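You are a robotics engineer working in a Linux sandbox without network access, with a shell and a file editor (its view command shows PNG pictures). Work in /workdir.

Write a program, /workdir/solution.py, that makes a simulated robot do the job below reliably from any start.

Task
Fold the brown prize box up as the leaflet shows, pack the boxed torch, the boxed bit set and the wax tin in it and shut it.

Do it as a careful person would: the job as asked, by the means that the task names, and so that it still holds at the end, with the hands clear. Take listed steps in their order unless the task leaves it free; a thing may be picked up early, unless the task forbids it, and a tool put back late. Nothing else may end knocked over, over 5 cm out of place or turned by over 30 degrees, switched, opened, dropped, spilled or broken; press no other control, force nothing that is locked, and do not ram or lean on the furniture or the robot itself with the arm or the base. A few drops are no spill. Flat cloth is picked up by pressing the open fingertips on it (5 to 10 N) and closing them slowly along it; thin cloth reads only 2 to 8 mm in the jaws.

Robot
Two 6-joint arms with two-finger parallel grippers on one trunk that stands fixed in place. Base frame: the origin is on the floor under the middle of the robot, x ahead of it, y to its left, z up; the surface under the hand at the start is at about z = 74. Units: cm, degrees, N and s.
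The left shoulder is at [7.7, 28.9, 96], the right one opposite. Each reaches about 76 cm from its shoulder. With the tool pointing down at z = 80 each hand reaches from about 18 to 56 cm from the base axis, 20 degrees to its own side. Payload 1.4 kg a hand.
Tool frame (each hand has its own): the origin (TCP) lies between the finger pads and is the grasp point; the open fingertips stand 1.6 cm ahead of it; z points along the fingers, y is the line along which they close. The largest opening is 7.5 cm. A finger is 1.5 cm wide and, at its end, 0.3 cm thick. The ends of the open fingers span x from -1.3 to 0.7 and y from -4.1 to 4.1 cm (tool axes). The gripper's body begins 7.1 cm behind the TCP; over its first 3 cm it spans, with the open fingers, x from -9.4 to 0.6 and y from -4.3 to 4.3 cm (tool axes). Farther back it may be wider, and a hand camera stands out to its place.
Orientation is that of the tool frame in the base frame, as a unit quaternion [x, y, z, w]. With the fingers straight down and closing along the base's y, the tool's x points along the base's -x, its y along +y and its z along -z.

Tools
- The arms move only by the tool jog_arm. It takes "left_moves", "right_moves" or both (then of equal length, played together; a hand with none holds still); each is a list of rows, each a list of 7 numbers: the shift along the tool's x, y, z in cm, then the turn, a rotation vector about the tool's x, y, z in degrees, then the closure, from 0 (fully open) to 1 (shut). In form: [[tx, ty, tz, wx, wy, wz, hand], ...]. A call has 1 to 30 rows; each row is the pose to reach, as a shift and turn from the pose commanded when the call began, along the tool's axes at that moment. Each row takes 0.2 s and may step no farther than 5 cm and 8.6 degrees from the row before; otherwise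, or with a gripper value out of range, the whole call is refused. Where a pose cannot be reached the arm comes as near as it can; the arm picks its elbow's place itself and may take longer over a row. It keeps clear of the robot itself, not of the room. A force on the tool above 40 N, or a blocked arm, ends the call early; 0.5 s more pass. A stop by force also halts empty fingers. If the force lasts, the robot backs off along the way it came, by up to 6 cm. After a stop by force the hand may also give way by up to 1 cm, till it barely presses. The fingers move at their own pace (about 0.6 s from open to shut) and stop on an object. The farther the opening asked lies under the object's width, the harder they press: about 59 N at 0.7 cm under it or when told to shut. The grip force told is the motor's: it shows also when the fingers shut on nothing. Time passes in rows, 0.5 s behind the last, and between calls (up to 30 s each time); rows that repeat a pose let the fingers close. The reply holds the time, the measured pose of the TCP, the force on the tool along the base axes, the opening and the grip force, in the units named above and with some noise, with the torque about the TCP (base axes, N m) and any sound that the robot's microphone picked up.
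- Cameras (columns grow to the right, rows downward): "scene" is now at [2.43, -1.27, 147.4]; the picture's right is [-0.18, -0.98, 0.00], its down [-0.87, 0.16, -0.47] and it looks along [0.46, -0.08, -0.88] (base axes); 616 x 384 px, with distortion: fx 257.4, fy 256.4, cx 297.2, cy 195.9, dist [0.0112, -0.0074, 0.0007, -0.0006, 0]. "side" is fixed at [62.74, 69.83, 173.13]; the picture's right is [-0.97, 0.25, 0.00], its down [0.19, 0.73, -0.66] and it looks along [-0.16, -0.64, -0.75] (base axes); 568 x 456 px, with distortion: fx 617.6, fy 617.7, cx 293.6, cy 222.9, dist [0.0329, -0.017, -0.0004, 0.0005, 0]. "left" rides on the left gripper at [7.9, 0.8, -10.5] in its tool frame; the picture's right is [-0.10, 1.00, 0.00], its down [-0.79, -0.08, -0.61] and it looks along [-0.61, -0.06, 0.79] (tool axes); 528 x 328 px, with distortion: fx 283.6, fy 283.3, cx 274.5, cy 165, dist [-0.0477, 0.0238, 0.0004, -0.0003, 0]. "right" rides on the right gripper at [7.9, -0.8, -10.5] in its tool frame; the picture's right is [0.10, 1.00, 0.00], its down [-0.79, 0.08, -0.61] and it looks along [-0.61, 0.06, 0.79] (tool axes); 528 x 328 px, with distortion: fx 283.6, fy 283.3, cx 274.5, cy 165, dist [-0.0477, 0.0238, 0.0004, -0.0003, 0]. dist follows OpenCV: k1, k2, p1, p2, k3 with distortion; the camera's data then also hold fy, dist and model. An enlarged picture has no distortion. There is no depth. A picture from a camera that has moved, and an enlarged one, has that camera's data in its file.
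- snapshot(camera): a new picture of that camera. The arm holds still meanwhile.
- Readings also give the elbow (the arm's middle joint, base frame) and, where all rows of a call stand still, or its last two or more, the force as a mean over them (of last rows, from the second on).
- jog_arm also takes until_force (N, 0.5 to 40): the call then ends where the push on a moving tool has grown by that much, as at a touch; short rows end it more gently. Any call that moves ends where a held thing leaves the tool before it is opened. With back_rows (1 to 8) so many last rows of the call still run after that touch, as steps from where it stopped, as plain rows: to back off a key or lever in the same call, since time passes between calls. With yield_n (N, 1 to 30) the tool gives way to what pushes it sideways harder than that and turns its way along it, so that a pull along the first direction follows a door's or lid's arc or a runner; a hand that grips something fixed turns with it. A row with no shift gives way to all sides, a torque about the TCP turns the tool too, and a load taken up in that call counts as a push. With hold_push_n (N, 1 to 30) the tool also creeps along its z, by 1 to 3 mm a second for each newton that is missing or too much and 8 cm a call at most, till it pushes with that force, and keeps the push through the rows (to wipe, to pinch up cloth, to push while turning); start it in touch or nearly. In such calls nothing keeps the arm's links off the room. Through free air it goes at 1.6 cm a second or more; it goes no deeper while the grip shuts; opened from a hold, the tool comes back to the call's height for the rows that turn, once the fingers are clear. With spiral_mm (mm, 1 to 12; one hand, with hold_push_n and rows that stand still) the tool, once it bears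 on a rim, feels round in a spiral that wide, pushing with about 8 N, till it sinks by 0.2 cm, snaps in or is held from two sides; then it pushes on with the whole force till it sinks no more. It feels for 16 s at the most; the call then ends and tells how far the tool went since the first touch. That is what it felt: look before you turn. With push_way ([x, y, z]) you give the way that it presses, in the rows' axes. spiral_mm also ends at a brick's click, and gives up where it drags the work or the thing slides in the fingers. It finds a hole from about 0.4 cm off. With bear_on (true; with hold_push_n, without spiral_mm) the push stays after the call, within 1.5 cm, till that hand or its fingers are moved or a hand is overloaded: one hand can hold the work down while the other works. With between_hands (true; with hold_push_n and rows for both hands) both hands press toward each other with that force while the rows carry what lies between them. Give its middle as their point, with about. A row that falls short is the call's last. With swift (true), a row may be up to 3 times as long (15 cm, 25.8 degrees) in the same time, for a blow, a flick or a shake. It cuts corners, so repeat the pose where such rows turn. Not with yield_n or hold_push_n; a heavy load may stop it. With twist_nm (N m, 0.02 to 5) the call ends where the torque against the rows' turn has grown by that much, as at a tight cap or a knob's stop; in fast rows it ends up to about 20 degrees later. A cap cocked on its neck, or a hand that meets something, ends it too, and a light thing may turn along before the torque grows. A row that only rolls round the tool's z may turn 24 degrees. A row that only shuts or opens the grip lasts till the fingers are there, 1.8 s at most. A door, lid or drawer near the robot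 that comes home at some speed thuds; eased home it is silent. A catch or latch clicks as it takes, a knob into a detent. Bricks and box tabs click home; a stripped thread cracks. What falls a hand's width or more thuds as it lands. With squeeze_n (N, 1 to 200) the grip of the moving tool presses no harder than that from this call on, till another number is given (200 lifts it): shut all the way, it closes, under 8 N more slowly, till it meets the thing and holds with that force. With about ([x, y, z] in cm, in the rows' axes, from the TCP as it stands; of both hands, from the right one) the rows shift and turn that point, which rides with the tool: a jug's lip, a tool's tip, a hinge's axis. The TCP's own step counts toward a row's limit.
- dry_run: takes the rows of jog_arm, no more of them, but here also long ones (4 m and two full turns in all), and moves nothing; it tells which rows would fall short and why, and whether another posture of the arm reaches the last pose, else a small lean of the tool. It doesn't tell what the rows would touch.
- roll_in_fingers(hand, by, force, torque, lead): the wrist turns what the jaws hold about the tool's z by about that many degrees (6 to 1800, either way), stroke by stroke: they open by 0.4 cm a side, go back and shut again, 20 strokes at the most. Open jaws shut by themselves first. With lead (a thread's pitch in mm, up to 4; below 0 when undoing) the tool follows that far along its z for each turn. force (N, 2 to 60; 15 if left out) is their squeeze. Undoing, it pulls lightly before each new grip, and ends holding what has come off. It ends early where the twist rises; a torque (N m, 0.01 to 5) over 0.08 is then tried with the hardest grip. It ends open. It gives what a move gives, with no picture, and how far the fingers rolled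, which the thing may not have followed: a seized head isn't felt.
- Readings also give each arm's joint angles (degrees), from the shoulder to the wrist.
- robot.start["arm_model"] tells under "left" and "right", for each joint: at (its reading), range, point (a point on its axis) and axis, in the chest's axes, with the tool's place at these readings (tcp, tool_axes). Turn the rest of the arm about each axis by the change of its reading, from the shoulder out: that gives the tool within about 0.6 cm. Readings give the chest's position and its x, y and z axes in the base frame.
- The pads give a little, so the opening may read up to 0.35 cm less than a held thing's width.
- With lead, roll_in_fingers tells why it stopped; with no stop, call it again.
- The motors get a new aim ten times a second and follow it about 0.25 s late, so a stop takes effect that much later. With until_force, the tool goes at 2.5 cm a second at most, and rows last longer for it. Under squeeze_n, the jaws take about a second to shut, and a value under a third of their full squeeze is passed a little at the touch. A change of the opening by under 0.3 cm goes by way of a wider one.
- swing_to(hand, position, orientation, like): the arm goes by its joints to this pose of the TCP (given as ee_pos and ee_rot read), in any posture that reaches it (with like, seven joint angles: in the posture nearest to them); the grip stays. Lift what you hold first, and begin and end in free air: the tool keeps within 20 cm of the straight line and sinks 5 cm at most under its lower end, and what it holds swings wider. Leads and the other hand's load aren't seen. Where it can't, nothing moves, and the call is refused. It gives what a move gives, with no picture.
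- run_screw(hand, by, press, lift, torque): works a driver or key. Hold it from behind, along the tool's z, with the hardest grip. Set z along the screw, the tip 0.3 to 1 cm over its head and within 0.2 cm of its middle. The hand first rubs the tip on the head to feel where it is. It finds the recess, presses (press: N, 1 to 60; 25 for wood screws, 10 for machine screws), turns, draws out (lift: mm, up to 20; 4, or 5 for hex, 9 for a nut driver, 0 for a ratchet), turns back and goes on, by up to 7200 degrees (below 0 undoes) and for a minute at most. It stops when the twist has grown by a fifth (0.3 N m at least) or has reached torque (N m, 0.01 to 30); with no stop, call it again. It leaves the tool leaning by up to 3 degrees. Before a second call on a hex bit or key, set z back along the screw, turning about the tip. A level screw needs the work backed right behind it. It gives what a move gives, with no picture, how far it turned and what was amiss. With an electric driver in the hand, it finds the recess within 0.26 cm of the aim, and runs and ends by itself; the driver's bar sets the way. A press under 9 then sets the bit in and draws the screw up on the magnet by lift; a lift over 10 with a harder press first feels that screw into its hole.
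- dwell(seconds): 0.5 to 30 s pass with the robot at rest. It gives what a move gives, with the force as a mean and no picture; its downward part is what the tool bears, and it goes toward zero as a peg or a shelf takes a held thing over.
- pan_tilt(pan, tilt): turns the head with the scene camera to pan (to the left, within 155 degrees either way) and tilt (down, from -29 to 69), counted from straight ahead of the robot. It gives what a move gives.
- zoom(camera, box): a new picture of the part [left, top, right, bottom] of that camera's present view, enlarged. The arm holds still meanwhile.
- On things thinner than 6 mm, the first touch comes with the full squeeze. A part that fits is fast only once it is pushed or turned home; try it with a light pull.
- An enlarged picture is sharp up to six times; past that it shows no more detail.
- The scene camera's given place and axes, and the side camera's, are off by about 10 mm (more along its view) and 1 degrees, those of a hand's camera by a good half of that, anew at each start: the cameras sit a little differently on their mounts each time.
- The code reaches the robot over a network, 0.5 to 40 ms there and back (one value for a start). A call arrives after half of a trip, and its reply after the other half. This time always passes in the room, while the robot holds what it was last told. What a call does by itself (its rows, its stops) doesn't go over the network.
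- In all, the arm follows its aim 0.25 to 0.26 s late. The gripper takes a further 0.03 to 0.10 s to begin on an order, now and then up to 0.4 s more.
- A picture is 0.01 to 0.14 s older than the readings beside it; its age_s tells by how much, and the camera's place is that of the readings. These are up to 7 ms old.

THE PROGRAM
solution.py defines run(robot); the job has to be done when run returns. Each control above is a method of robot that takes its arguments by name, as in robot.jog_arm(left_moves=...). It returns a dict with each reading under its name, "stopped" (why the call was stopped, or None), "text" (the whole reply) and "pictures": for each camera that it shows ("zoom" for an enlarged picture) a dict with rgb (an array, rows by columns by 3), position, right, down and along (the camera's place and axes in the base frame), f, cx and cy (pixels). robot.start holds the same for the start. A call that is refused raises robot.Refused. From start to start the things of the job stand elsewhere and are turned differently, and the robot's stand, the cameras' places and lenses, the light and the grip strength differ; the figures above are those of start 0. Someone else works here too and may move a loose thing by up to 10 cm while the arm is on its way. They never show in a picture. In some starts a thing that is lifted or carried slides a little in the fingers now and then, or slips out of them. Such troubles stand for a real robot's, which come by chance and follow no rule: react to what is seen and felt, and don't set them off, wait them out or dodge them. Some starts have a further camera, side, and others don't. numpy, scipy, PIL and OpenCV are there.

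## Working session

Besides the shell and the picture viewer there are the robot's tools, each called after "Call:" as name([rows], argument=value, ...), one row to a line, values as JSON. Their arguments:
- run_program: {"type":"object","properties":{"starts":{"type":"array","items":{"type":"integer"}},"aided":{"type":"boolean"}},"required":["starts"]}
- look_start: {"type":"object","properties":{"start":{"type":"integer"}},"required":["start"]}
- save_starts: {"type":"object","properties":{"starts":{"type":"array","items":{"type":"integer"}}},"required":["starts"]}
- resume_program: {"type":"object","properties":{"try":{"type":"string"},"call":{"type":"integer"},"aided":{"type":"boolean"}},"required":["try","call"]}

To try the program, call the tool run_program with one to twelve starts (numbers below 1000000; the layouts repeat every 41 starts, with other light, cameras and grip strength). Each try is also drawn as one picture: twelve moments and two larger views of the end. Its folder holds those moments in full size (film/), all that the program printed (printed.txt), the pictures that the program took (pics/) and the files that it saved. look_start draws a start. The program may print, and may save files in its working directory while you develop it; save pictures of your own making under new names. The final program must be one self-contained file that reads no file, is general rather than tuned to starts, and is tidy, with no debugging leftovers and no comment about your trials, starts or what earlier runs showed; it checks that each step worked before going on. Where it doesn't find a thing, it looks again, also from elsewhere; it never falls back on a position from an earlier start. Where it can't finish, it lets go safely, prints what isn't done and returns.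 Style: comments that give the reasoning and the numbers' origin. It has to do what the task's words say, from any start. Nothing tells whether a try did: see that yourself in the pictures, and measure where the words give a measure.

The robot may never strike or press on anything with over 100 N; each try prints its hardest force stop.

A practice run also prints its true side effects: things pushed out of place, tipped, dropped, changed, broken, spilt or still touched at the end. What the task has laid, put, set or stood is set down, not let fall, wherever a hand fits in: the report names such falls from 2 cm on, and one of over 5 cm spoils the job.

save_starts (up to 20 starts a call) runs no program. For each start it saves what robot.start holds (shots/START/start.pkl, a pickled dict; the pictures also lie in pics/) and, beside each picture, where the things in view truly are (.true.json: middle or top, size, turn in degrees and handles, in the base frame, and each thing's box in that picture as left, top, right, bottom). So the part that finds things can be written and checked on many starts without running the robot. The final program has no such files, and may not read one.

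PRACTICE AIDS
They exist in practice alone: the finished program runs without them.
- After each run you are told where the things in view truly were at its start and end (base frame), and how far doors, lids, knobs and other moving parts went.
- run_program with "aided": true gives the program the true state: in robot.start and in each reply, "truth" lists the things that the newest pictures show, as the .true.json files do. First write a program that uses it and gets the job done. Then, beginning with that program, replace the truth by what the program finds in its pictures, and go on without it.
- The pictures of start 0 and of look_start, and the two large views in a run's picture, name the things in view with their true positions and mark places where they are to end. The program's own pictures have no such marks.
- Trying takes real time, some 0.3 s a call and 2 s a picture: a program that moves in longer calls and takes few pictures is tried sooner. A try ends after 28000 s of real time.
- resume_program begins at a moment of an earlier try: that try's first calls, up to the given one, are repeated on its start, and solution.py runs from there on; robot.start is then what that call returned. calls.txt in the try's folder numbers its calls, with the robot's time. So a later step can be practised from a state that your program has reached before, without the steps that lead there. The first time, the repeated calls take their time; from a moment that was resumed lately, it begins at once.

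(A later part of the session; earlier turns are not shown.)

Call:
run_program(starts=[88,89,90,92,93,94,95,96,97,98])

```text
start 88: the program ran to its end; ended at 1071 s after 505 calls; force stops 0; side effects: none; picture: runs/104_start88/film.png
truly, at the start (base frame, cm): brown prize box middle [41.7, -7.8, 74.1], turned 170.0 degrees; boxed torch middle [61.3, 22.3, 75.3], turned -26.0 degrees; brown prize box inside top [41.7, -8.0, 74.3], turned 170.0 degrees; boxed bit set middle [44.5, 15.1, 75.0], turned 113.0 degrees; wax tin middle [32.6, 22.3, 75.0], turned 81.0 degrees; brown prize box right side middle [31.2, -6.0, 74.1], turned to 0.0 degrees (shut 90.0, open 0.0); brown prize box right back ear middle [29.6, -15.5, 74.1], turned to 0.0 degrees (shut 90.0, open 0.0); steel ball middle [42.3, 37.0, 75.9], turned -90.0 degrees; brown prize box right front ear middle [32.9, 3.8, 74.1], turned to -0.0 degrees (shut 90.0, open 0.0); steel ball middle [42.3, 41.0, 75.9], turned -90.0 degrees; brown prize box inner wall middle [44.2, 6.5, 74.1], turned to 0.0 degrees (shut 90.0, open 0.0); teal cell middle [46.5, 38.8, 75.7], turned -90.0 degrees; brown prize box back wall middle [40.1, -17.4, 74.1], turned to -0.0 degrees (shut 90.0, open 0.0); brown prize box wall top middle [43.8, 4.2, 74.1], turned to -0.0 degrees (shut 90.0, open 0.0); brown prize box right lid wing middle [28.9, -25.1, 74.1], turned to 0.0 degrees (shut 90.0, open 0.0); thumb nut middle [35.2, 44.5, 74.6], turned -90.0 degrees
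truly, at the end (base frame, cm): brown prize box middle [38.4, -6.0, 74.1], turned -168.0 degrees; boxed torch middle [40.0, -10.9, 75.6], turned 13.0 degrees; brown prize box inside top [38.4, -6.1, 74.3], turned -168.0 degrees; boxed bit set middle [40.6, -4.4, 75.3], turned -169.0 degrees; wax tin middle [33.2, -6.1, 75.3], turned 126.0 degrees; thumb nut middle [35.2, 44.5, 74.6], turned -90.0 degrees; steel ball middle [42.3, 37.0, 75.9], turned -90.0 degrees; steel ball middle [42.3, 41.0, 75.9], turned -90.0 degrees; thumb nut middle [35.2, 50.5, 74.6], turned -90.0 degrees; steel ball middle [42.3, 45.0, 75.9], turned -90.0 degrees; steel ball middle [42.3, 49.0, 75.9], turned -90.0 degrees; teal cell middle [46.5, 38.8, 75.7], turned -90.0 degrees; brown prize box right back ear middle [33.7, -14.4, 76.2], turned to 90.2 degrees (shut 90.0, open 0.0); teal cell middle [46.5, 47.2, 75.7], turned -90.0 degrees; brown prize box back wall middle [39.9, -13.5, 76.2], turned to 90.6 degrees (shut 90.0, open 0.0); control board middle [51.4, 43.0, 76.8], turned -90.0 degrees
truly, parts that move: brown prize box right side turns from 90 (shut) to 0 (open) degrees: 0 at the start, 0 to 137.3 on the way, 89.4 at the end; brown prize box right back ear turns from 90 (shut) to 0 (open) degrees: 0 at the start, -4.1 to 156.5 on the way, 90.2 at the end; brown prize box right front ear turns from 90 (shut) to 0 (open) degrees: -0 at the start, -3.9 to 144.5 on the way, 89.5 at the end; brown prize box inner wall turns from 90 (shut) to 0 (open) degrees: 0 at the start, -0.8 to 122 on the way, 94.4 at the end; brown prize box back wall turns from 90 (shut) to 0 (open) degrees: -0 at the start, -0.4 to 90.7 on the way, 90.6 at the end; brown prize box wall top turns from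 90 (shut) to 0 (open) degrees: -0 at the start, -0.2 to 86.6 on the way, 84.6 at the end; brown prize box right lid wing turns from 90 (shut) to 0 (open) degrees: 0 at the start, 0 to 133.8 on the way, 87.3 at the end; brown prize box lid flap turns from 90 (shut) to 0 (open) degrees: 0 at the start, 0 to 142 on the way, 88.3 at the end

start 89: the program ran to its end; ended at 1205 s after 583 calls; force stops 0; side effects: none; picture: runs/104_start89/film.png
truly, at the start (base frame, cm): brown prize box middle [43.5, -7.5, 74.1], turned -177.0 degrees; boxed torch middle [53.2, 10.6, 75.3], turned -22.0 degrees; brown prize box inside top [43.5, -7.6, 74.3], turned -177.0 degrees; boxed bit set middle [38.7, 13.6, 75.0], turned -152.0 degrees; wax tin middle [57.6, 19.9, 75.0], turned -107.0 degrees; brown prize box right side middle [32.8, -8.0, 74.1], turned to 0.0 degrees (shut 90.0, open 0.0); brown prize box right front ear middle [32.3, 1.9, 74.1], turned to -0.0 degrees (shut 90.0, open 0.0); brown prize box right back ear middle [33.2, -17.6, 74.1], turned to 0.0 degrees (shut 90.0, open 0.0); steel ball middle [42.3, 32.0, 75.9], turned -90.0 degrees; brown prize box inner wall middle [42.8, 7.0, 74.1], turned to 0.0 degrees (shut 90.0, open 0.0); brown prize box wall top middle [42.9, 4.6, 74.1], turned to 0.0 degrees (shut 90.0, open 0.0); brown prize box front wall middle [43.0, 2.3, 74.1], turned to -0.0 degrees (shut 90.0, open 0.0); steel ball middle [42.3, 36.0, 75.9], turned -90.0 degrees; brown prize box back wall middle [43.9, -17.2, 74.1], turned to -0.0 degrees (shut 90.0, open 0.0); thumb nut middle [35.2, 39.5, 74.6], turned -90.0 degrees; brown prize box right lid wing middle [34.6, -27.1, 74.1], turned to 0.0 degrees (shut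 90.0, open 0.0)
truly, at the end (base frame, cm): brown prize box middle [38.2, -5.4, 74.1], turned -163.0 degrees; boxed torch middle [36.0, -3.6, 75.6], turned 32.0 degrees; brown prize box inside top [38.3, -5.5, 74.3], turned -163.0 degrees; boxed bit set middle [41.2, -6.9, 75.3], turned 31.0 degrees; wax tin middle [35.8, -10.8, 75.3], turned -166.0 degrees; thumb nut middle [35.2, 39.5, 74.6], turned -90.0 degrees; thumb nut middle [35.2, 45.5, 74.6], turned -90.0 degrees; steel ball middle [42.3, 36.0, 75.9], turned -90.0 degrees; steel ball middle [42.3, 32.0, 75.9], turned -90.0 degrees; steel ball middle [42.3, 40.0, 75.9], turned -90.0 degrees; steel ball middle [42.3, 44.0, 75.9], turned -90.0 degrees; teal cell middle [46.5, 33.8, 75.7], turned -90.0 degrees; teal cell middle [46.5, 42.2, 75.7], turned -90.0 degrees; control board middle [51.4, 38.0, 76.8], turned -90.0 degrees; brown prize box right back ear middle [34.3, -14.2, 76.2], turned to 91.0 degrees (shut 90.0, open 0.0); parts rest middle [50.5, 38.0, 74.8], turned -90.0 degrees
truly, parts that move: brown prize box right side turns from 90 (shut) to 0 (open) degrees: 0 at the start, 0 to 139.2 on the way, 89.5 at the end; brown prize box right front ear turns from 90 (shut) to 0 (open) degrees: -0 at the start, -6.7 to 144.6 on the way, 89.5 at the end; brown prize box right back ear turns from 90 (shut) to 0 (open) degrees: 0 at the start, -6.8 to 157.1 on the way, 91 at the end; brown prize box inner wall turns from 90 (shut) to 0 (open) degrees: 0 at the start, -1.1 to 122.5 on the way, 98.6 at the end; brown prize box wall top turns from 90 (shut) to 0 (open) degrees: 0 at the start, -0.4 to 81.2 on the way, 80.3 at the end; brown prize box front wall turns from 90 (shut) to 0 (open) degrees: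 -0 at the start, -0.1 to 91.3 on the way, 89.4 at the end; brown prize box back wall turns from 90 (shut) to 0 (open) degrees: -0 at the start, -0.5 to 90.7 on the way, 90.6 at the end; brown prize box right lid wing turns from 90 (shut) to 0 (open) degrees: 0 at the start, 0 to 116.6 on the way, 87.3 at the end

start 90: the program ran to its end; ended at 1154 s after 550 calls; force stops 0; side effects: none; picture: runs/104_start90/film.png
truly, at the start (base frame, cm): brown prize box middle [40.2, -3.1, 74.1], turned -168.0 degrees; boxed torch middle [54.1, 18.7, 75.3], turned -163.0 degrees; brown prize box inside top [40.2, -3.3, 74.3], turned -168.0 degrees; boxed bit set middle [40.6, 27.6, 75.0], turned 106.0 degrees; wax tin middle [55.7, 27.3, 75.0], turned 100.0 degrees; brown prize box right side middle [29.7, -5.4, 74.1], turned to 0.0 degrees (shut 90.0, open 0.0); brown prize box inner wall middle [37.1, 11.0, 74.1], turned to 0.0 degrees (shut 90.0, open 0.0); brown prize box right front ear middle [27.6, 4.3, 74.1], turned to -0.0 degrees (shut 90.0, open 0.0); brown prize box right back ear middle [31.8, -14.8, 74.1], turned to 0.0 degrees (shut 90.0, open 0.0); steel ball middle [42.3, 37.0, 75.9], turned -90.0 degrees; brown prize box wall top middle [37.6, 8.8, 74.1], turned to 0.0 degrees (shut 90.0, open 0.0); brown prize box front wall middle [38.1, 6.4, 74.1], turned to -0.0 degrees (shut 90.0, open 0.0); steel ball middle [42.3, 41.0, 75.9], turned -90.0 degrees; brown prize box back wall middle [42.2, -12.6, 74.1], turned to -0.0 degrees (shut 90.0, open 0.0); teal cell middle [46.5, 38.8, 75.7], turned -90.0 degrees; thumb nut middle [35.2, 44.5, 74.6], turned -90.0 degrees
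truly, at the end (base frame, cm): brown prize box middle [38.8, -2.3, 74.1], turned -165.0 degrees; boxed torch middle [41.4, -6.7, 75.6], turned -166.0 degrees; brown prize box inside top [38.9, -2.4, 74.3], turned -165.0 degrees; boxed bit set middle [40.9, -0.5, 75.3], turned -76.0 degrees; wax tin middle [33.2, -1.2, 75.3], turned -7.0 degrees; thumb nut middle [35.2, 44.5, 74.6], turned -90.0 degrees; steel ball middle [42.3, 37.0, 75.9], turned -90.0 degrees; steel ball middle [42.3, 41.0, 75.9], turned -90.0 degrees; steel ball middle [42.3, 45.0, 75.9], turned -90.0 degrees; thumb nut middle [35.2, 50.5, 74.6], turned -90.0 degrees; teal cell middle [46.5, 38.8, 75.7], turned -90.0 degrees; steel ball middle [42.3, 49.0, 75.9], turned -90.0 degrees; teal cell middle [46.5, 47.2, 75.7], turned -90.0 degrees; control board middle [51.4, 43.0, 76.8], turned -90.0 degrees; brown prize box right back ear middle [34.6, -10.9, 76.2], turned to 92.9 degrees (shut 90.0, open 0.0); parts rest middle [50.5, 43.0, 74.8], turned -90.0 degrees
truly, parts that move: brown prize box right side turns from 90 (shut) to 0 (open) degrees: 0 at the start, 0 to 132.8 on the way, 89.5 at the end; brown prize box inner wall turns from 90 (shut) to 0 (open) degrees: 0 at the start, -0.9 to 122.1 on the way, 97.7 at the end; brown prize box right front ear turns from 90 (shut) to 0 (open) degrees: -0 at the start, -0.2 to 143.9 on the way, 89.5 at the end; brown prize box right back ear turns from 90 (shut) to 0 (open) degrees: 0 at the start, 0 to 157.1 on the way, 92.9 at the end; brown prize box wall top turns from 90 (shut) to 0 (open) degrees: 0 at the start, -0.2 to 82.2 on the way, 81.1 at the end; brown prize box front wall turns from 90 (shut) to 0 (open) degrees: -0 at the start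, -0 to 91 on the way, 89.3 at the end; brown prize box back wall turns from 90 (shut) to 0 (open) degrees: -0 at the start, -0.4 to 90.7 on the way, 90.7 at the end; brown prize box right lid wing turns from 90 (shut) to 0 (open) degrees: 0 at the start, 0 to 124.5 on the way, 87.3 at the end

start 92: the program ran to its end; ended at 1190 s after 564 calls; force stops 3, the hardest at 40 N; side effects: none; picture: runs/104_start92/film.png
truly, at the start (base frame, cm): brown prize box middle [43.9, -12.5, 74.1], turned -163.0 degrees; boxed torch middle [42.1, 11.4, 75.3], turned 2.0 degrees; brown prize box inside top [44.0, -12.6, 74.3], turned -163.0 degrees; boxed bit set middle [53.3, 21.5, 75.0], turned 78.0 degrees; wax tin middle [54.4, 10.0, 75.0], turned -104.0 degrees; brown prize box right front ear middle [30.8, -6.2, 74.1], turned to -0.0 degrees (shut 90.0, open 0.0); brown prize box right side middle [33.7, -15.7, 74.1], turned to 0.0 degrees (shut 90.0, open 0.0); brown prize box front wall middle [41.0, -3.2, 74.1], turned to -0.0 degrees (shut 90.0, open 0.0); brown prize box wall top middle [40.3, -0.9, 74.1], turned to 0.0 degrees (shut 90.0, open 0.0); steel ball middle [42.3, 32.0, 75.9], turned -90.0 degrees; brown prize box inner wall middle [39.6, 1.4, 74.1], turned to 0.0 degrees (shut 90.0, open 0.0); brown prize box right back ear middle [36.6, -24.9, 74.1], turned to 0.0 degrees (shut 90.0, open 0.0); brown prize box back wall middle [46.8, -21.7, 74.1], turned to -0.0 degrees (shut 90.0, open 0.0); steel ball middle [42.3, 36.0, 75.9], turned -90.0 degrees; teal cell middle [46.5, 33.8, 75.7], turned -90.0 degrees; thumb nut middle [35.2, 39.5, 74.6], turned -90.0 degrees
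truly, at the end (base frame, cm): brown prize box middle [34.8, -7.1, 74.1], turned -169.0 degrees; boxed torch middle [32.3, -5.2, 75.6], turned -154.0 degrees; brown prize box inside top [34.8, -7.2, 74.3], turned -169.0 degrees; boxed bit set middle [32.3, -11.4, 75.3], turned -152.0 degrees; wax tin middle [39.5, -8.6, 75.3], turned -129.0 degrees; thumb nut middle [35.2, 39.5, 74.6], turned -90.0 degrees; thumb nut middle [35.2, 45.5, 74.6], turned -90.0 degrees; steel ball middle [42.3, 36.0, 75.9], turned -90.0 degrees; steel ball middle [42.3, 40.0, 75.9], turned -90.0 degrees; steel ball middle [42.3, 32.0, 75.9], turned -90.0 degrees; steel ball middle [42.3, 44.0, 75.9], turned -90.0 degrees; brown prize box right back ear middle [30.0, -15.5, 76.2], turned to 90.0 degrees (shut 90.0, open 0.0); teal cell middle [46.5, 33.8, 75.7], turned -90.0 degrees; teal cell middle [46.5, 42.2, 75.7], turned -90.0 degrees; brown prize box back wall middle [36.3, -14.6, 76.2], turned to 89.8 degrees (shut 90.0, open 0.0); control board middle [51.4, 38.0, 76.8], turned -90.0 degrees
truly, parts that move: brown prize box right front ear turns from 90 (shut) to 0 (open) degrees: -0 at the start, -4.7 to 144.2 on the way, 89.5 at the end; brown prize box right side turns from 90 (shut) to 0 (open) degrees: 0 at the start, 0 to 137.8 on the way, 89.4 at the end; brown prize box front wall turns from 90 (shut) to 0 (open) degrees: -0 at the start, -0.1 to 91.4 on the way, 89.3 at the end; brown prize box wall top turns from 90 (shut) to 0 (open) degrees: 0 at the start, -0.1 to 88 on the way, 85.6 at the end; brown prize box inner wall turns from 90 (shut) to 0 (open) degrees: 0 at the start, -1 to 122.7 on the way, 93.3 at the end; brown prize box right back ear turns from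 90 (shut) to 0 (open) degrees: 0 at the start, -4.9 to 155.6 on the way, 90 at the end; brown prize box back wall turns from 90 (shut) to 0 (open) degrees: -0 at the start, -0.3 to 90.7 on the way, 89.8 at the end; brown prize box right lid wing turns from 90 (shut) to 0 (open) degrees: 0 at the start, 0 to 129.9 on the way, 87.3 at the end

start 93: the program ran to its end; ended at 1171 s after 551 calls; force stops 0; side effects: none; picture: runs/104_start93/film.png
truly, at the start (base frame, cm): brown prize box middle [45.7, -12.9, 74.1], turned 180.0 degrees; boxed torch middle [34.8, 23.8, 75.3], turned 65.0 degrees; brown prize box inside top [45.7, -13.1, 74.3], turned 180.0 degrees; boxed bit set middle [52.1, 19.7, 75.0], turned -27.0 degrees; wax tin middle [37.3, 9.2, 75.0], turned 137.0 degrees; brown prize box right side middle [35.0, -12.9, 74.1], turned to 0.0 degrees (shut 90.0, open 0.0); brown prize box right front ear middle [35.1, -3.0, 74.1], turned to -0.0 degrees (shut 90.0, open 0.0); brown prize box right back ear middle [35.0, -22.5, 74.1], turned to 0.0 degrees (shut 90.0, open 0.0); steel ball middle [42.3, 32.0, 75.9], turned -90.0 degrees; brown prize box front wall middle [45.8, -3.2, 74.1], turned to -0.0 degrees (shut 90.0, open 0.0); brown prize box inner wall middle [45.8, 1.5, 74.1], turned to 0.0 degrees (shut 90.0, open 0.0); brown prize box back wall middle [45.6, -22.7, 74.1], turned to -0.0 degrees (shut 90.0, open 0.0); brown prize box wall top middle [45.8, -0.8, 74.1], turned to 0.0 degrees (shut 90.0, open 0.0); teal cell middle [46.5, 33.8, 75.7], turned -90.0 degrees; steel ball middle [42.3, 36.0, 75.9], turned -90.0 degrees; brown prize box right lid wing middle [35.8, -32.1, 74.1], turned to 0.0 degrees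 (shut 90.0, open 0.0)
truly, at the end (base frame, cm): brown prize box middle [39.2, -4.0, 74.1], turned -170.0 degrees; boxed torch middle [40.1, -7.6, 75.6], turned -155.0 degrees; brown prize box inside top [39.2, -4.1, 74.3], turned -170.0 degrees; boxed bit set middle [41.8, -0.5, 75.3], turned 10.0 degrees; wax tin middle [35.2, -3.0, 75.3], turned -30.0 degrees; thumb nut middle [35.2, 39.5, 74.6], turned -90.0 degrees; thumb nut middle [35.2, 45.5, 74.6], turned -90.0 degrees; steel ball middle [42.3, 36.0, 75.9], turned -90.0 degrees; steel ball middle [42.3, 40.0, 75.9], turned -90.0 degrees; steel ball middle [42.3, 32.0, 75.9], turned -90.0 degrees; steel ball middle [42.3, 44.0, 75.9], turned -90.0 degrees; teal cell middle [46.5, 33.8, 75.7], turned -90.0 degrees; teal cell middle [46.5, 42.2, 75.7], turned -90.0 degrees; brown prize box right back ear middle [34.2, -12.3, 76.2], turned to 89.8 degrees (shut 90.0, open 0.0); control board middle [51.4, 38.0, 76.8], turned -90.0 degrees; parts rest middle [50.5, 38.0, 74.8], turned -90.0 degrees
truly, parts that move: brown prize box right side turns from 90 (shut) to 0 (open) degrees: 0 at the start, 0 to 136.8 on the way, 89.3 at the end; brown prize box right front ear turns from 90 (shut) to 0 (open) degrees: -0 at the start, -3.2 to 144.8 on the way, 89.5 at the end; brown prize box right back ear turns from 90 (shut) to 0 (open) degrees: 0 at the start, -3.4 to 146.9 on the way, 89.8 at the end; brown prize box front wall turns from 90 (shut) to 0 (open) degrees: -0 at the start, -0.1 to 91.3 on the way, 89.3 at the end; brown prize box inner wall turns from 90 (shut) to 0 (open) degrees: 0 at the start, -1 to 124 on the way, 95.2 at the end; brown prize box back wall turns from 90 (shut) to 0 (open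) degrees: -0 at the start, -0.6 to 90.7 on the way, 90.4 at the end; brown prize box wall top turns from 90 (shut) to 0 (open) degrees: 0 at the start, -0.3 to 84.7 on the way, 83.7 at the end; brown prize box right lid wing turns from 90 (shut) to 0 (open) degrees: 0 at the start, 0 to 126.2 on the way, 87.3 at the end

start 94: the program ran to its end; ended at 1270 s after 608 calls; force stops 0; side effects: none; picture: runs/104_start94/film.png
truly, at the start (base frame, cm): brown prize box middle [41.4, -19.1, 74.1], turned -160.0 degrees; boxed torch middle [48.9, 20.2, 75.3], turned 10.0 degrees; brown prize box inside top [41.4, -19.3, 74.3], turned -160.0 degrees; boxed bit set middle [48.3, 9.0, 75.0], turned -77.0 degrees; wax tin middle [38.5, 5.4, 75.0], turned -42.0 degrees; brown prize box right side middle [31.3, -22.8, 74.1], turned to 0.0 degrees (shut 90.0, open 0.0); brown prize box right front ear middle [28.0, -13.5, 74.1], turned to -0.0 degrees (shut 90.0, open 0.0); brown prize box right back ear middle [34.6, -31.9, 74.1], turned to 0.0 degrees (shut 90.0, open 0.0); brown prize box front wall middle [38.1, -10.0, 74.1], turned to -0.0 degrees (shut 90.0, open 0.0); thumb nut middle [35.2, 45.5, 74.6], turned -90.0 degrees; brown prize box back wall middle [44.7, -28.3, 74.1], turned to -0.0 degrees (shut 90.0, open 0.0); thumb nut middle [35.2, 39.5, 74.6], turned -90.0 degrees; brown prize box wall top middle [37.2, -7.7, 74.1], turned to 0.0 degrees (shut 90.0, open 0.0); steel ball middle [42.3, 44.0, 75.9], turned -90.0 degrees; brown prize box inner wall middle [36.4, -5.5, 74.1], turned to 0.0 degrees (shut 90.0, open 0.0); steel ball middle [42.3, 40.0, 75.9], turned -90.0 degrees
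truly, at the end (base frame, cm): brown prize box middle [37.7, -5.8, 74.1], turned -173.0 degrees; boxed torch middle [35.7, -3.4, 75.6], turned -159.0 degrees; brown prize box inside top [37.8, -6.0, 74.3], turned -173.0 degrees; boxed bit set middle [35.4, -9.8, 75.3], turned 23.0 degrees; wax tin middle [42.7, -7.8, 75.3], turned 79.0 degrees; thumb nut middle [35.2, 39.5, 74.6], turned -90.0 degrees; thumb nut middle [35.2, 45.5, 74.6], turned -90.0 degrees; steel ball middle [42.3, 36.0, 75.9], turned -90.0 degrees; steel ball middle [42.3, 32.0, 75.9], turned -90.0 degrees; steel ball middle [42.3, 40.0, 75.9], turned -90.0 degrees; steel ball middle [42.3, 44.0, 75.9], turned -90.0 degrees; teal cell middle [46.5, 33.8, 75.7], turned -90.0 degrees; teal cell middle [46.5, 42.2, 75.7], turned -90.0 degrees; brown prize box right back ear middle [32.4, -13.8, 76.2], turned to 90.6 degrees (shut 90.0, open 0.0); brown prize box back wall middle [38.7, -13.4, 76.2], turned to 90.5 degrees (shut 90.0, open 0.0); control board middle [51.4, 38.0, 76.8], turned -90.0 degrees
truly, parts that move: brown prize box right side turns from 90 (shut) to 0 (open) degrees: 0 at the start, 0 to 137.1 on the way, 89.4 at the end; brown prize box right front ear turns from 90 (shut) to 0 (open) degrees: -0 at the start, -3.6 to 144.4 on the way, 89.5 at the end; brown prize box right back ear turns from 90 (shut) to 0 (open) degrees: 0 at the start, -3.8 to 147.1 on the way, 90.6 at the end; brown prize box front wall turns from 90 (shut) to 0 (open) degrees: -0 at the start, -0 to 91.8 on the way, 89.3 at the end; brown prize box back wall turns from 90 (shut) to 0 (open) degrees: -0 at the start, -0.6 to 90.7 on the way, 90.5 at the end; brown prize box wall top turns from 90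 (shut) to 0 (open) degrees: 0 at the start, -0.2 to 86.9 on the way, 84.5 at the end; brown prize box inner wall turns from 90 (shut) to 0 (open) degrees: 0 at the start, -0.8 to 121.8 on the way, 94.4 at the end; brown prize box right lid wing turns from 90 (shut) to 0 (open) degrees: 0 at the start, 0 to 132.6 on the way, 87.3 at the end

start 95: the program ran to its end; ended at 1150 s after 528 calls; force stops 0; side effects: none; picture: runs/104_start95/film.png
truly, at the start (base frame, cm): brown prize box middle [47.3, -10.1, 74.1], turned 171.0 degrees; boxed torch middle [54.9, 20.5, 75.3], turned -165.0 degrees; brown prize box inside top [47.3, -10.3, 74.3], turned 171.0 degrees; boxed bit set middle [43.3, 22.5, 75.0], turned -42.0 degrees; wax tin middle [42.3, 13.8, 75.0], turned -8.0 degrees; brown prize box right side middle [36.8, -8.4, 74.1], turned to 0.0 degrees (shut 90.0, open 0.0); brown prize box right back ear middle [35.2, -17.9, 74.1], turned to 0.0 degrees (shut 90.0, open 0.0); brown prize box right front ear middle [38.4, 1.4, 74.1], turned to -0.0 degrees (shut 90.0, open 0.0); brown prize box back wall middle [45.7, -19.7, 74.1], turned to -0.0 degrees (shut 90.0, open 0.0); brown prize box right lid wing middle [34.6, -27.5, 74.1], turned to 0.0 degrees (shut 90.0, open 0.0); brown prize box front wall middle [48.9, -0.5, 74.1], turned to -0.0 degrees (shut 90.0, open 0.0); brown prize box wall top middle [49.3, 1.8, 74.1], turned to 0.0 degrees (shut 90.0, open 0.0); brown prize box inner wall middle [49.7, 4.1, 74.1], turned to 0.0 degrees (shut 90.0, open 0.0); brown prize box lid middle [44.2, -28.8, 74.1], turned to 0.0 degrees (shut 90.0, open 0.0); steel ball middle [47.3, 32.0, 75.9], turned -90.0 degrees; brown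 prize box left side middle [57.9, -11.9, 74.1], turned to 0.0 degrees (shut 90.0, open 0.0)
truly, at the end (base frame, cm): brown prize box middle [44.4, -3.8, 74.1], turned -171.0 degrees; boxed torch middle [42.1, -1.6, 75.6], turned 23.0 degrees; brown prize box inside top [44.4, -4.0, 74.3], turned -171.0 degrees; boxed bit set middle [47.2, -5.8, 75.3], turned -157.0 degrees; wax tin middle [40.6, -9.1, 75.3], turned 158.0 degrees; thumb nut middle [40.2, 39.5, 74.6], turned -90.0 degrees; thumb nut middle [40.2, 45.5, 74.6], turned -90.0 degrees; steel ball middle [47.3, 36.0, 75.9], turned -90.0 degrees; steel ball middle [47.3, 40.0, 75.9], turned -90.0 degrees; steel ball middle [47.3, 32.0, 75.9], turned -90.0 degrees; steel ball middle [47.3, 44.0, 75.9], turned -90.0 degrees; teal cell middle [51.5, 33.8, 75.7], turned -90.0 degrees; teal cell middle [51.5, 42.2, 75.7], turned -90.0 degrees; brown prize box right back ear middle [39.2, -12.0, 76.2], turned to 89.5 degrees (shut 90.0, open 0.0); control board middle [56.4, 38.0, 76.8], turned -90.0 degrees; parts rest middle [55.5, 38.0, 74.8], turned -90.0 degrees
truly, parts that move: brown prize box right side turns from 90 (shut) to 0 (open) degrees: 0 at the start, 0 to 137.4 on the way, 89.5 at the end; brown prize box right back ear turns from 90 (shut) to 0 (open) degrees: 0 at the start, -4.3 to 147.5 on the way, 89.5 at the end; brown prize box right front ear turns from 90 (shut) to 0 (open) degrees: -0 at the start, -4.1 to 144.3 on the way, 89.5 at the end; brown prize box back wall turns from 90 (shut) to 0 (open) degrees: -0 at the start, -0.3 to 90.7 on the way, 89.7 at the end; brown prize box right lid wing turns from 90 (shut) to 0 (open) degrees: 0 at the start, 0 to 117 on the way,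 87.3 at the end; brown prize box front wall turns from 90 (shut) to 0 (open) degrees: -0 at the start, -0.1 to 91.7 on the way, 89.3 at the end; brown prize box wall top turns from 90 (shut) to 0 (open) degrees: 0 at the start, -0.2 to 87.5 on the way, 85.1 at the end; brown prize box inner wall turns from 90 (shut) to 0 (open) degrees: 0 at the start, -1.3 to 124.6 on the way, 93.9 at the end

start 96: the program ran to its end; ended at 1321 s after 673 calls; force stops 1, the hardest at 40 N; side effects: none; picture: runs/104_start96/film.png
truly, at the start (base frame, cm): brown prize box middle [37.2, -7.3, 74.1], turned 177.0 degrees; boxed torch middle [50.1, 17.0, 75.3], turned 160.0 degrees; brown prize box inside top [37.2, -7.4, 74.3], turned 177.0 degrees; boxed bit set middle [48.9, 26.0, 75.0], turned 94.0 degrees; wax tin middle [28.5, 23.2, 75.0], turned 115.0 degrees; brown prize box right side middle [26.5, -6.7, 74.1], turned to 0.0 degrees (shut 90.0, open 0.0); brown prize box right front ear middle [27.0, 3.1, 74.1], turned to -0.0 degrees (shut 90.0, open 0.0); brown prize box right back ear middle [26.0, -16.4, 74.1], turned to 0.0 degrees (shut 90.0, open 0.0); brown prize box front wall middle [37.7, 2.4, 74.1], turned to -0.0 degrees (shut 90.0, open 0.0); brown prize box wall top middle [37.8, 4.8, 74.1], turned to 0.0 degrees (shut 90.0, open 0.0); brown prize box inner wall middle [37.9, 7.2, 74.1], turned to 0.0 degrees (shut 90.0, open 0.0); brown prize box back wall middle [36.7, -17.0, 74.1], turned to -0.0 degrees (shut 90.0, open 0.0); steel ball middle [37.3, 37.0, 75.9], turned -90.0 degrees; brown prize box right lid wing middle [26.5, -26.0, 74.1], turned to 0.0 degrees (shut 90.0, open 0.0); brown prize box left side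 middle [47.9, -7.8, 74.1], turned to 0.0 degrees (shut 90.0, open 0.0); steel ball middle [37.3, 41.0, 75.9], turned -90.0 degrees
truly, at the end (base frame, cm): brown prize box middle [34.4, -4.3, 74.1], turned -170.0 degrees; boxed torch middle [32.4, -1.9, 75.6], turned -156.0 degrees; brown prize box inside top [34.4, -4.4, 74.3], turned -170.0 degrees; boxed bit set middle [31.9, -8.4, 75.3], turned -155.0 degrees; wax tin middle [39.1, -5.7, 75.3], turned 177.0 degrees; steel ball middle [37.3, 37.0, 75.9], turned -90.0 degrees; thumb nut middle [30.2, 44.5, 74.6], turned -90.0 degrees; steel ball middle [37.3, 41.0, 75.9], turned -90.0 degrees; steel ball middle [37.3, 45.0, 75.9], turned -90.0 degrees; teal cell middle [41.5, 38.8, 75.7], turned -90.0 degrees; thumb nut middle [30.2, 50.5, 74.6], turned -90.0 degrees; steel ball middle [37.3, 49.0, 75.9], turned -90.0 degrees; teal cell middle [41.5, 47.2, 75.7], turned -90.0 degrees; control board middle [46.4, 43.0, 76.8], turned -90.0 degrees; parts rest middle [45.5, 43.0, 74.8], turned -90.0 degrees; brown prize box right back ear middle [29.4, -12.5, 76.2], turned to 90.7 degrees (shut 90.0, open 0.0)
truly, parts that move: brown prize box right side turns from 90 (shut) to 0 (open) degrees: 0 at the start, 0 to 135.8 on the way, 89.9 at the end; brown prize box right front ear turns from 90 (shut) to 0 (open) degrees: -0 at the start, -1.8 to 144.3 on the way, 89.5 at the end; brown prize box right back ear turns from 90 (shut) to 0 (open) degrees: 0 at the start, -1.9 to 157.4 on the way, 90.7 at the end; brown prize box front wall turns from 90 (shut) to 0 (open) degrees: -0 at the start, -0 to 92.3 on the way, 89.3 at the end; brown prize box wall top turns from 90 (shut) to 0 (open) degrees: 0 at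 the start, -0.3 to 89.7 on the way, 86.8 at the end; brown prize box inner wall turns from 90 (shut) to 0 (open) degrees: 0 at the start, -1 to 124.9 on the way, 92.2 at the end; brown prize box back wall turns from 90 (shut) to 0 (open) degrees: -0 at the start, -0.8 to 90.7 on the way, 90.6 at the end; brown prize box right lid wing turns from 90 (shut) to 0 (open) degrees: 0 at the start, 0 to 125 on the way, 87.2 at the end

start 97: the program ran to its end; ended at 1091 s after 507 calls; force stops 0; side effects: none; picture: runs/104_start97/film.png
truly, at the start (base frame, cm): brown prize box middle [36.0, -8.9, 74.1], turned -176.0 degrees; boxed torch middle [51.0, 28.3, 75.3], turned -35.0 degrees; brown prize box inside top [36.0, -9.0, 74.3], turned -176.0 degrees; boxed bit set middle [40.3, 25.7, 75.0], turned -70.0 degrees; wax tin middle [31.8, 18.0, 75.0], turned -8.0 degrees; brown prize box right side middle [25.3, -9.7, 74.1], turned to 0.0 degrees (shut 90.0, open 0.0); brown prize box right front ear middle [24.6, 0.2, 74.1], turned to -0.0 degrees (shut 90.0, open 0.0); brown prize box front wall middle [35.2, 0.8, 74.1], turned to -0.0 degrees (shut 90.0, open 0.0); brown prize box wall top middle [35.0, 3.2, 74.1], turned to 0.0 degrees (shut 90.0, open 0.0); brown prize box inner wall middle [34.9, 5.6, 74.1], turned to 0.0 degrees (shut 90.0, open 0.0); brown prize box right back ear middle [26.0, -19.3, 74.1], turned to 0.0 degrees (shut 90.0, open 0.0); brown prize box back wall middle [36.7, -18.6, 74.1], turned to -0.0 degrees (shut 90.0, open 0.0); steel ball middle [37.3, 37.0, 75.9], turned -90.0 degrees; brown prize box left side middle [46.7, -8.0, 74.1], turned to 0.0 degrees (shut 90.0, open 0.0); brown prize box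 left front ear middle [45.9, 1.8, 74.1], turned to -0.0 degrees (shut 90.0, open 0.0); teal cell middle [41.5, 38.8, 75.7], turned -90.0 degrees
truly, at the end (base frame, cm): brown prize box middle [36.5, -4.9, 74.1], turned -168.0 degrees; boxed torch middle [34.7, -2.7, 75.6], turned 25.0 degrees; brown prize box inside top [36.6, -5.0, 74.3], turned -168.0 degrees; boxed bit set middle [40.5, -7.3, 75.3], turned -153.0 degrees; wax tin middle [33.2, -10.2, 75.3], turned 110.0 degrees; steel ball middle [37.3, 37.0, 75.9], turned -90.0 degrees; thumb nut middle [30.2, 44.5, 74.6], turned -90.0 degrees; steel ball middle [37.3, 41.0, 75.9], turned -90.0 degrees; steel ball middle [37.3, 45.0, 75.9], turned -90.0 degrees; teal cell middle [41.5, 38.8, 75.7], turned -90.0 degrees; thumb nut middle [30.2, 50.5, 74.6], turned -90.0 degrees; steel ball middle [37.3, 49.0, 75.9], turned -90.0 degrees; teal cell middle [41.5, 47.2, 75.7], turned -90.0 degrees; control board middle [46.4, 43.0, 76.8], turned -90.0 degrees; parts rest middle [45.5, 43.0, 74.8], turned -90.0 degrees; brown prize box right back ear middle [31.8, -13.3, 76.2], turned to 90.0 degrees (shut 90.0, open 0.0)
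truly, parts that move: brown prize box right side turns from 90 (shut) to 0 (open) degrees: 0 at the start, 0 to 135.3 on the way, 88.9 at the end; brown prize box right front ear turns from 90 (shut) to 0 (open) degrees: -0 at the start, -1.3 to 143.6 on the way, 89.5 at the end; brown prize box front wall turns from 90 (shut) to 0 (open) degrees: -0 at the start, -0 to 92.2 on the way, 89.3 at the end; brown prize box wall top turns from 90 (shut) to 0 (open) degrees: 0 at the start, -0.1 to 89.8 on the way, 87.5 at the end; brown prize box inner wall turns from 90 (shut) to 0 (open) degrees: 0 at the start, -0.8 to 122.5 on the way, 91.5 at the end; brown prize box right back ear turns from 90 (shut) to 0 (open) degrees: 0 at the start, -1.3 to 149.5 on the way, 90 at the end; brown prize box back wall turns from 90 (shut) to 0 (open) degrees: -0 at the start, -0.6 to 90.7 on the way, 90.6 at the end; brown prize box left side turns from 90 (shut) to 0 (open) degrees: 0 at the start, 0 to 143.9 on the way, 88.9 at the end

start 98: the program ran to its end; ended at 1216 s after 584 calls; force stops 1, the hardest at 40 N; side effects: none; picture: runs/104_start98/film.png
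truly, at the start (base frame, cm): brown prize box middle [40.1, -11.9, 74.1], turned -177.0 degrees; boxed torch middle [54.6, 19.0, 75.3], turned -179.0 degrees; brown prize box inside top [40.1, -12.1, 74.3], turned -177.0 degrees; boxed bit set middle [30.2, 15.0, 75.0], turned -155.0 degrees; wax tin middle [40.4, 21.6, 75.0], turned 174.0 degrees; brown prize box right side middle [29.4, -12.4, 74.1], turned to 0.0 degrees (shut 90.0, open 0.0); brown prize box right front ear middle [29.0, -2.5, 74.1], turned to -0.0 degrees (shut 90.0, open 0.0); brown prize box right back ear middle [29.8, -22.0, 74.1], turned to 0.0 degrees (shut 90.0, open 0.0); steel ball middle [37.3, 32.0, 75.9], turned -90.0 degrees; brown prize box front wall middle [39.7, -2.2, 74.1], turned to -0.0 degrees (shut 90.0, open 0.0); brown prize box wall top middle [39.5, 0.2, 74.1], turned to 0.0 degrees (shut 90.0, open 0.0); brown prize box inner wall middle [39.4, 2.5, 74.1], turned to 0.0 degrees (shut 90.0, open 0.0); steel ball middle [37.3, 36.0, 75.9], turned -90.0 degrees; brown prize box back wall middle [40.5, -21.6, 74.1], turned to -0.0 degrees (shut 90.0, open 0.0); teal cell middle [41.5, 33.8, 75.7], turned -90.0 degrees; thumb nut middle [30.2, 39.5, 74.6], turned -90.0 degrees
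truly, at the end (base frame, cm): brown prize box middle [32.3, -6.1, 74.1], turned -173.0 degrees; boxed torch middle [34.4, -10.9, 75.6], turned -175.0 degrees; brown prize box inside top [32.3, -6.3, 74.3], turned -173.0 degrees; boxed bit set middle [35.7, -4.4, 75.3], turned 171.0 degrees; wax tin middle [28.0, -4.9, 75.3], turned -87.0 degrees; thumb nut middle [30.2, 39.5, 74.6], turned -90.0 degrees; steel ball middle [37.3, 36.0, 75.9], turned -90.0 degrees; steel ball middle [37.3, 32.0, 75.9], turned -90.0 degrees; steel ball middle [37.3, 40.0, 75.9], turned -90.0 degrees; thumb nut middle [30.2, 45.5, 74.6], turned -90.0 degrees; steel ball middle [37.3, 44.0, 75.9], turned -90.0 degrees; teal cell middle [41.5, 33.8, 75.7], turned -90.0 degrees; teal cell middle [41.5, 42.2, 75.7], turned -90.0 degrees; control board middle [46.4, 38.0, 76.8], turned -90.0 degrees; parts rest middle [45.5, 38.0, 74.8], turned -90.0 degrees; brown prize box right back ear middle [27.0, -14.2, 76.2], turned to 89.8 degrees (shut 90.0, open 0.0)
truly, parts that move: brown prize box right side turns from 90 (shut) to 0 (open) degrees: 0 at the start, 0 to 137.6 on the way, 88.8 at the end; brown prize box right front ear turns from 90 (shut) to 0 (open) degrees: -0 at the start, -4.3 to 144.8 on the way, 89.5 at the end; brown prize box right back ear turns from 90 (shut) to 0 (open) degrees: 0 at the start, -4.5 to 155.8 on the way, 89.8 at the end; brown prize box front wall turns from 90 (shut) to 0 (open) degrees: -0 at the start, -0.1 to 91.9 on the way, 89.3 at the end; brown prize box wall top turns from 90 (shut) to 0 (open) degrees: 0 at the start, -0.3 to 89.1 on the way, 86 at the end; brown prize box inner wall turns from 90 (shut) to 0 (open) degrees: 0 at the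 start, -1 to 122.6 on the way, 93 at the end; brown prize box back wall turns from 90 (shut) to 0 (open) degrees: -0 at the start, -0.6 to 90.7 on the way, 89.3 at the end; brown prize box right lid wing turns from 90 (shut) to 0 (open) degrees: 0 at the start, 0 to 131.9 on the way, 86.1 at the end
```

```bash
cd /workdir && cat runs/104_*/printed.txt; cmp solution.py runs/104_start88/solution.py && echo same; python - <<'E'
import glob,cv2,numpy as np
ims=[]
for d in sorted(glob.glob('/workdir/runs/104_start*'))+[f'/workdir/runs/099_start{n}' for n in (30,31,32,33,34,35,36,38,40)]:
    f=sorted(glob.glob(d+'/pics/*zoom*.png'))[-1]
    im=cv2.resize(cv2.imread(f),(480,300))[40:,40:340].copy(); cv2.putText(im,d[-2:],(5,20),0,0.7,(0,255,255),2); ims.append(im)
ims+=[ims[0]*0]
cv2.imwrite('/workdir/tmp/ends104.png',np.vstack([np.hstack(ims[k:k+5]) for k in range(0,20,5)]))
E
tail -12 runs/104_start92/calls.txt | tr '\n' ';'; echo; for d in runs/104_start*; do echo -n "${d: -2}: "; ls $d/pics | grep -E '_(left|right).png' | awk -F_ '$1>300{printf "%s ",$1}'; echo; done
```

```text
same
553 1164.2 s jog_arm;554 1165.2 s jog_arm;555 1166.9 s jog_arm;556 1167.8 s jog_arm;557 1171.6 s jog_arm;558 1172.8 s jog_arm;559 1178.3 s dwell;560 1181.0 s jog_arm;561 1184.6 s jog_arm;562 1184.6 s zoom;563 1187.6 s zoom;564 1189.8 s zoom;
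88: 469 481 493 
89: 544 556 569 
90: 503 515 523 536 
92: 528 541 553 
93: 510 523 535 
94: 568 581 593 
95: 490 503 515 
96: 642 654 666 
97: 476 488 500 
98: 522 534 548 560 570 578 
```

View /workdir/tmp/ends104.png

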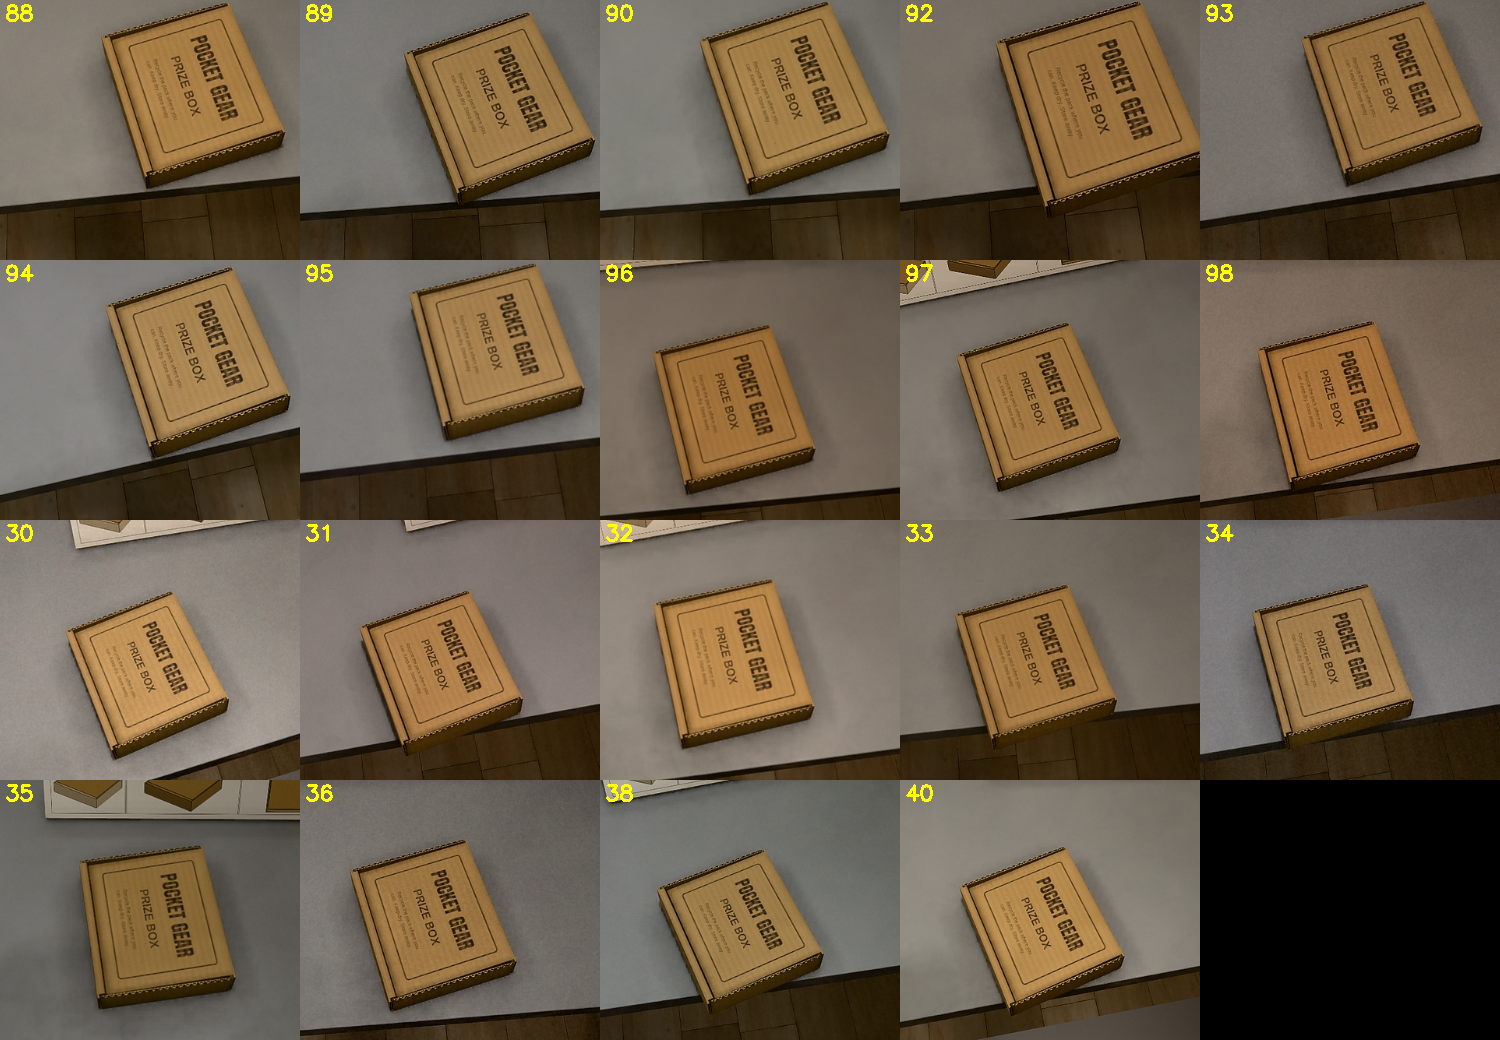

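```bash
cd /workdir && python - <<'E'
import glob,cv2,numpy as np
ims=[]
for n,lo,hi in (90,500,548),(98,520,592):
    for f in sorted(glob.glob(f'/workdir/runs/104_start{n}/pics/*.png')):
        b=f.split('/')[-1]
        if lo<int(b[:3])<hi and 'scene' in b:
            im=cv2.resize(cv2.imread(f)[90:290,150:450],(360,240)); cv2.putText(im,f'{n} {b[:3]}',(5,20),0,0.6,(0,255,255),2); ims.append(im)
ims+=[ims[0]*0]*(-len(ims)%4)
cv2.imwrite('/workdir/tmp/pk.png',np.vstack([np.hstack(ims[k:k+4]) for k in range(0,len(ims),4)]))
E
awk '$1>=459 && $1<=505{printf "%s:%s:%s ",$1,$2,substr($4,1,3)}' runs/104_start90/calls.txt; echo; awk '$1>=480 && $1<=548{printf "%s:%s:%s ",$1,$2,substr($4,1,3)}' runs/104_start98/calls.txt
```

```text
459:979.0:zoo 460:979.9:sna 461:983.4:dry 462:986.7:jog 463:986.7:zoo 464:986.7:sna 465:988.3:jog 466:990.8:jog 467:995.0:jog 468:997.0:jog 469:998.9:jog 470:1003.1:jog 471:1003.1:zoo 472:1003.8:sna 473:1006.9:dry 474:1010.4:jog 475:1010.4:zoo 476:1010.5:sna 477:1012.0:jog 478:1013.8:jog 479:1017.3:jog 480:1017.3:zoo 481:1018.0:sna 482:1021.1:dry 483:1024.4:jog 484:1024.4:sna 485:1026.0:jog 486:1028.8:jog 487:1035.3:jog 488:1036.9:jog 489:1038.8:jog 490:1040.8:jog 491:1044.5:jog 492:1044.5:zoo 493:1045.3:sna 494:1048.5:dry 495:1051.4:jog 496:1051.4:zoo 497:1051.5:sna 498:1053.0:jog 499:1055.8:jog 500:1060.9:jog 501:1062.8:jog 502:1064.7:jog 503:1068.3:jog 504:1068.3:zoo 505:1069.0:sna 
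480:1030.5:zoo 481:1030.5:sna 482:1032.1:jog 483:1034.6:jog 484:1039.1:jog 485:1041.1:jog 486:1043.1:jog 487:1047.4:jog 488:1047.4:zoo 489:1048.1:sna 490:1051.2:dry 491:1053.5:jog 492:1053.5:zoo 493:1053.6:sna 494:1055.1:jog 495:1057.8:jog 496:1060.0:jog 497:1060.7:swi 498:1061.4:swi 499:1063.0:jog 500:1064.7:jog 501:1067.3:jog 502:1067.3:zoo 503:1068.0:sna 504:1071.3:dry 505:1073.6:jog 506:1073.6:zoo 507:1073.7:sna 508:1075.2:jog 509:1078.1:jog 510:1081.5:jog 511:1083.4:jog 512:1085.3:jog 513:1089.2:jog 514:1089.2:zoo 515:1089.9:sna 516:1093.3:dry 517:1097.3:jog 518:1097.3:zoo 519:1097.3:sna 520:1098.9:jog 521:1100.4:jog 522:1102.3:jog 523:1106.2:jog 524:1106.2:zoo 525:1106.9:sna 526:1110.3:dry 527:1113.0:jog 528:1113.0:zoo 529:1113.0:sna 530:1114.6:jog 531:1116.3:jog 532:1119.0:jog 533:1119.0:zoo 534:1119.7:sna 535:1122.6:dry 536:1126.5:jog 537:1126.5:sna 538:1128.1:jog 539:1130.8:jog 540:1136.0:jog 541:1137.9:jog 542:1139.8:jog 543:1143.7:jog 544:1143.7:zoo 545:1144.4:sna 546:1144.7:dry 547:1145.2:dry 548:1148.4:jog 
```

View /workdir/tmp/pk.png

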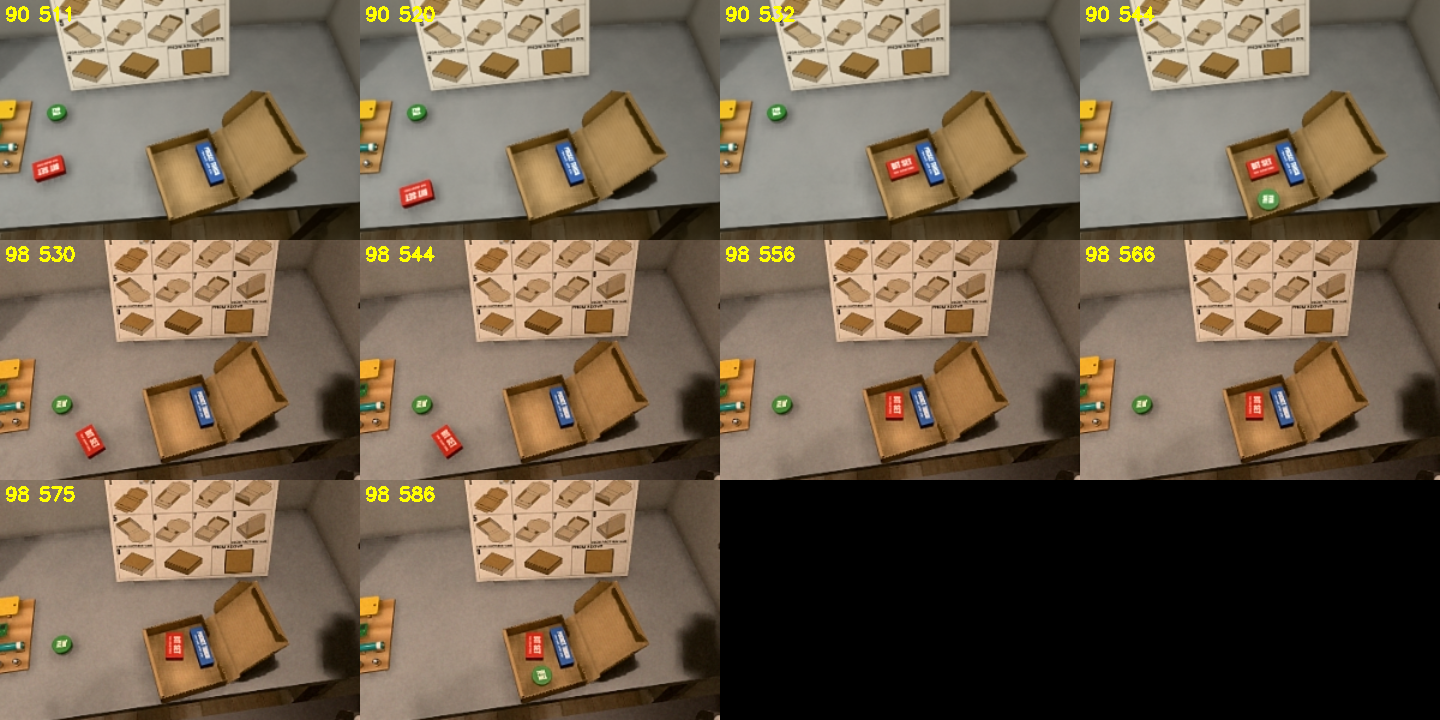

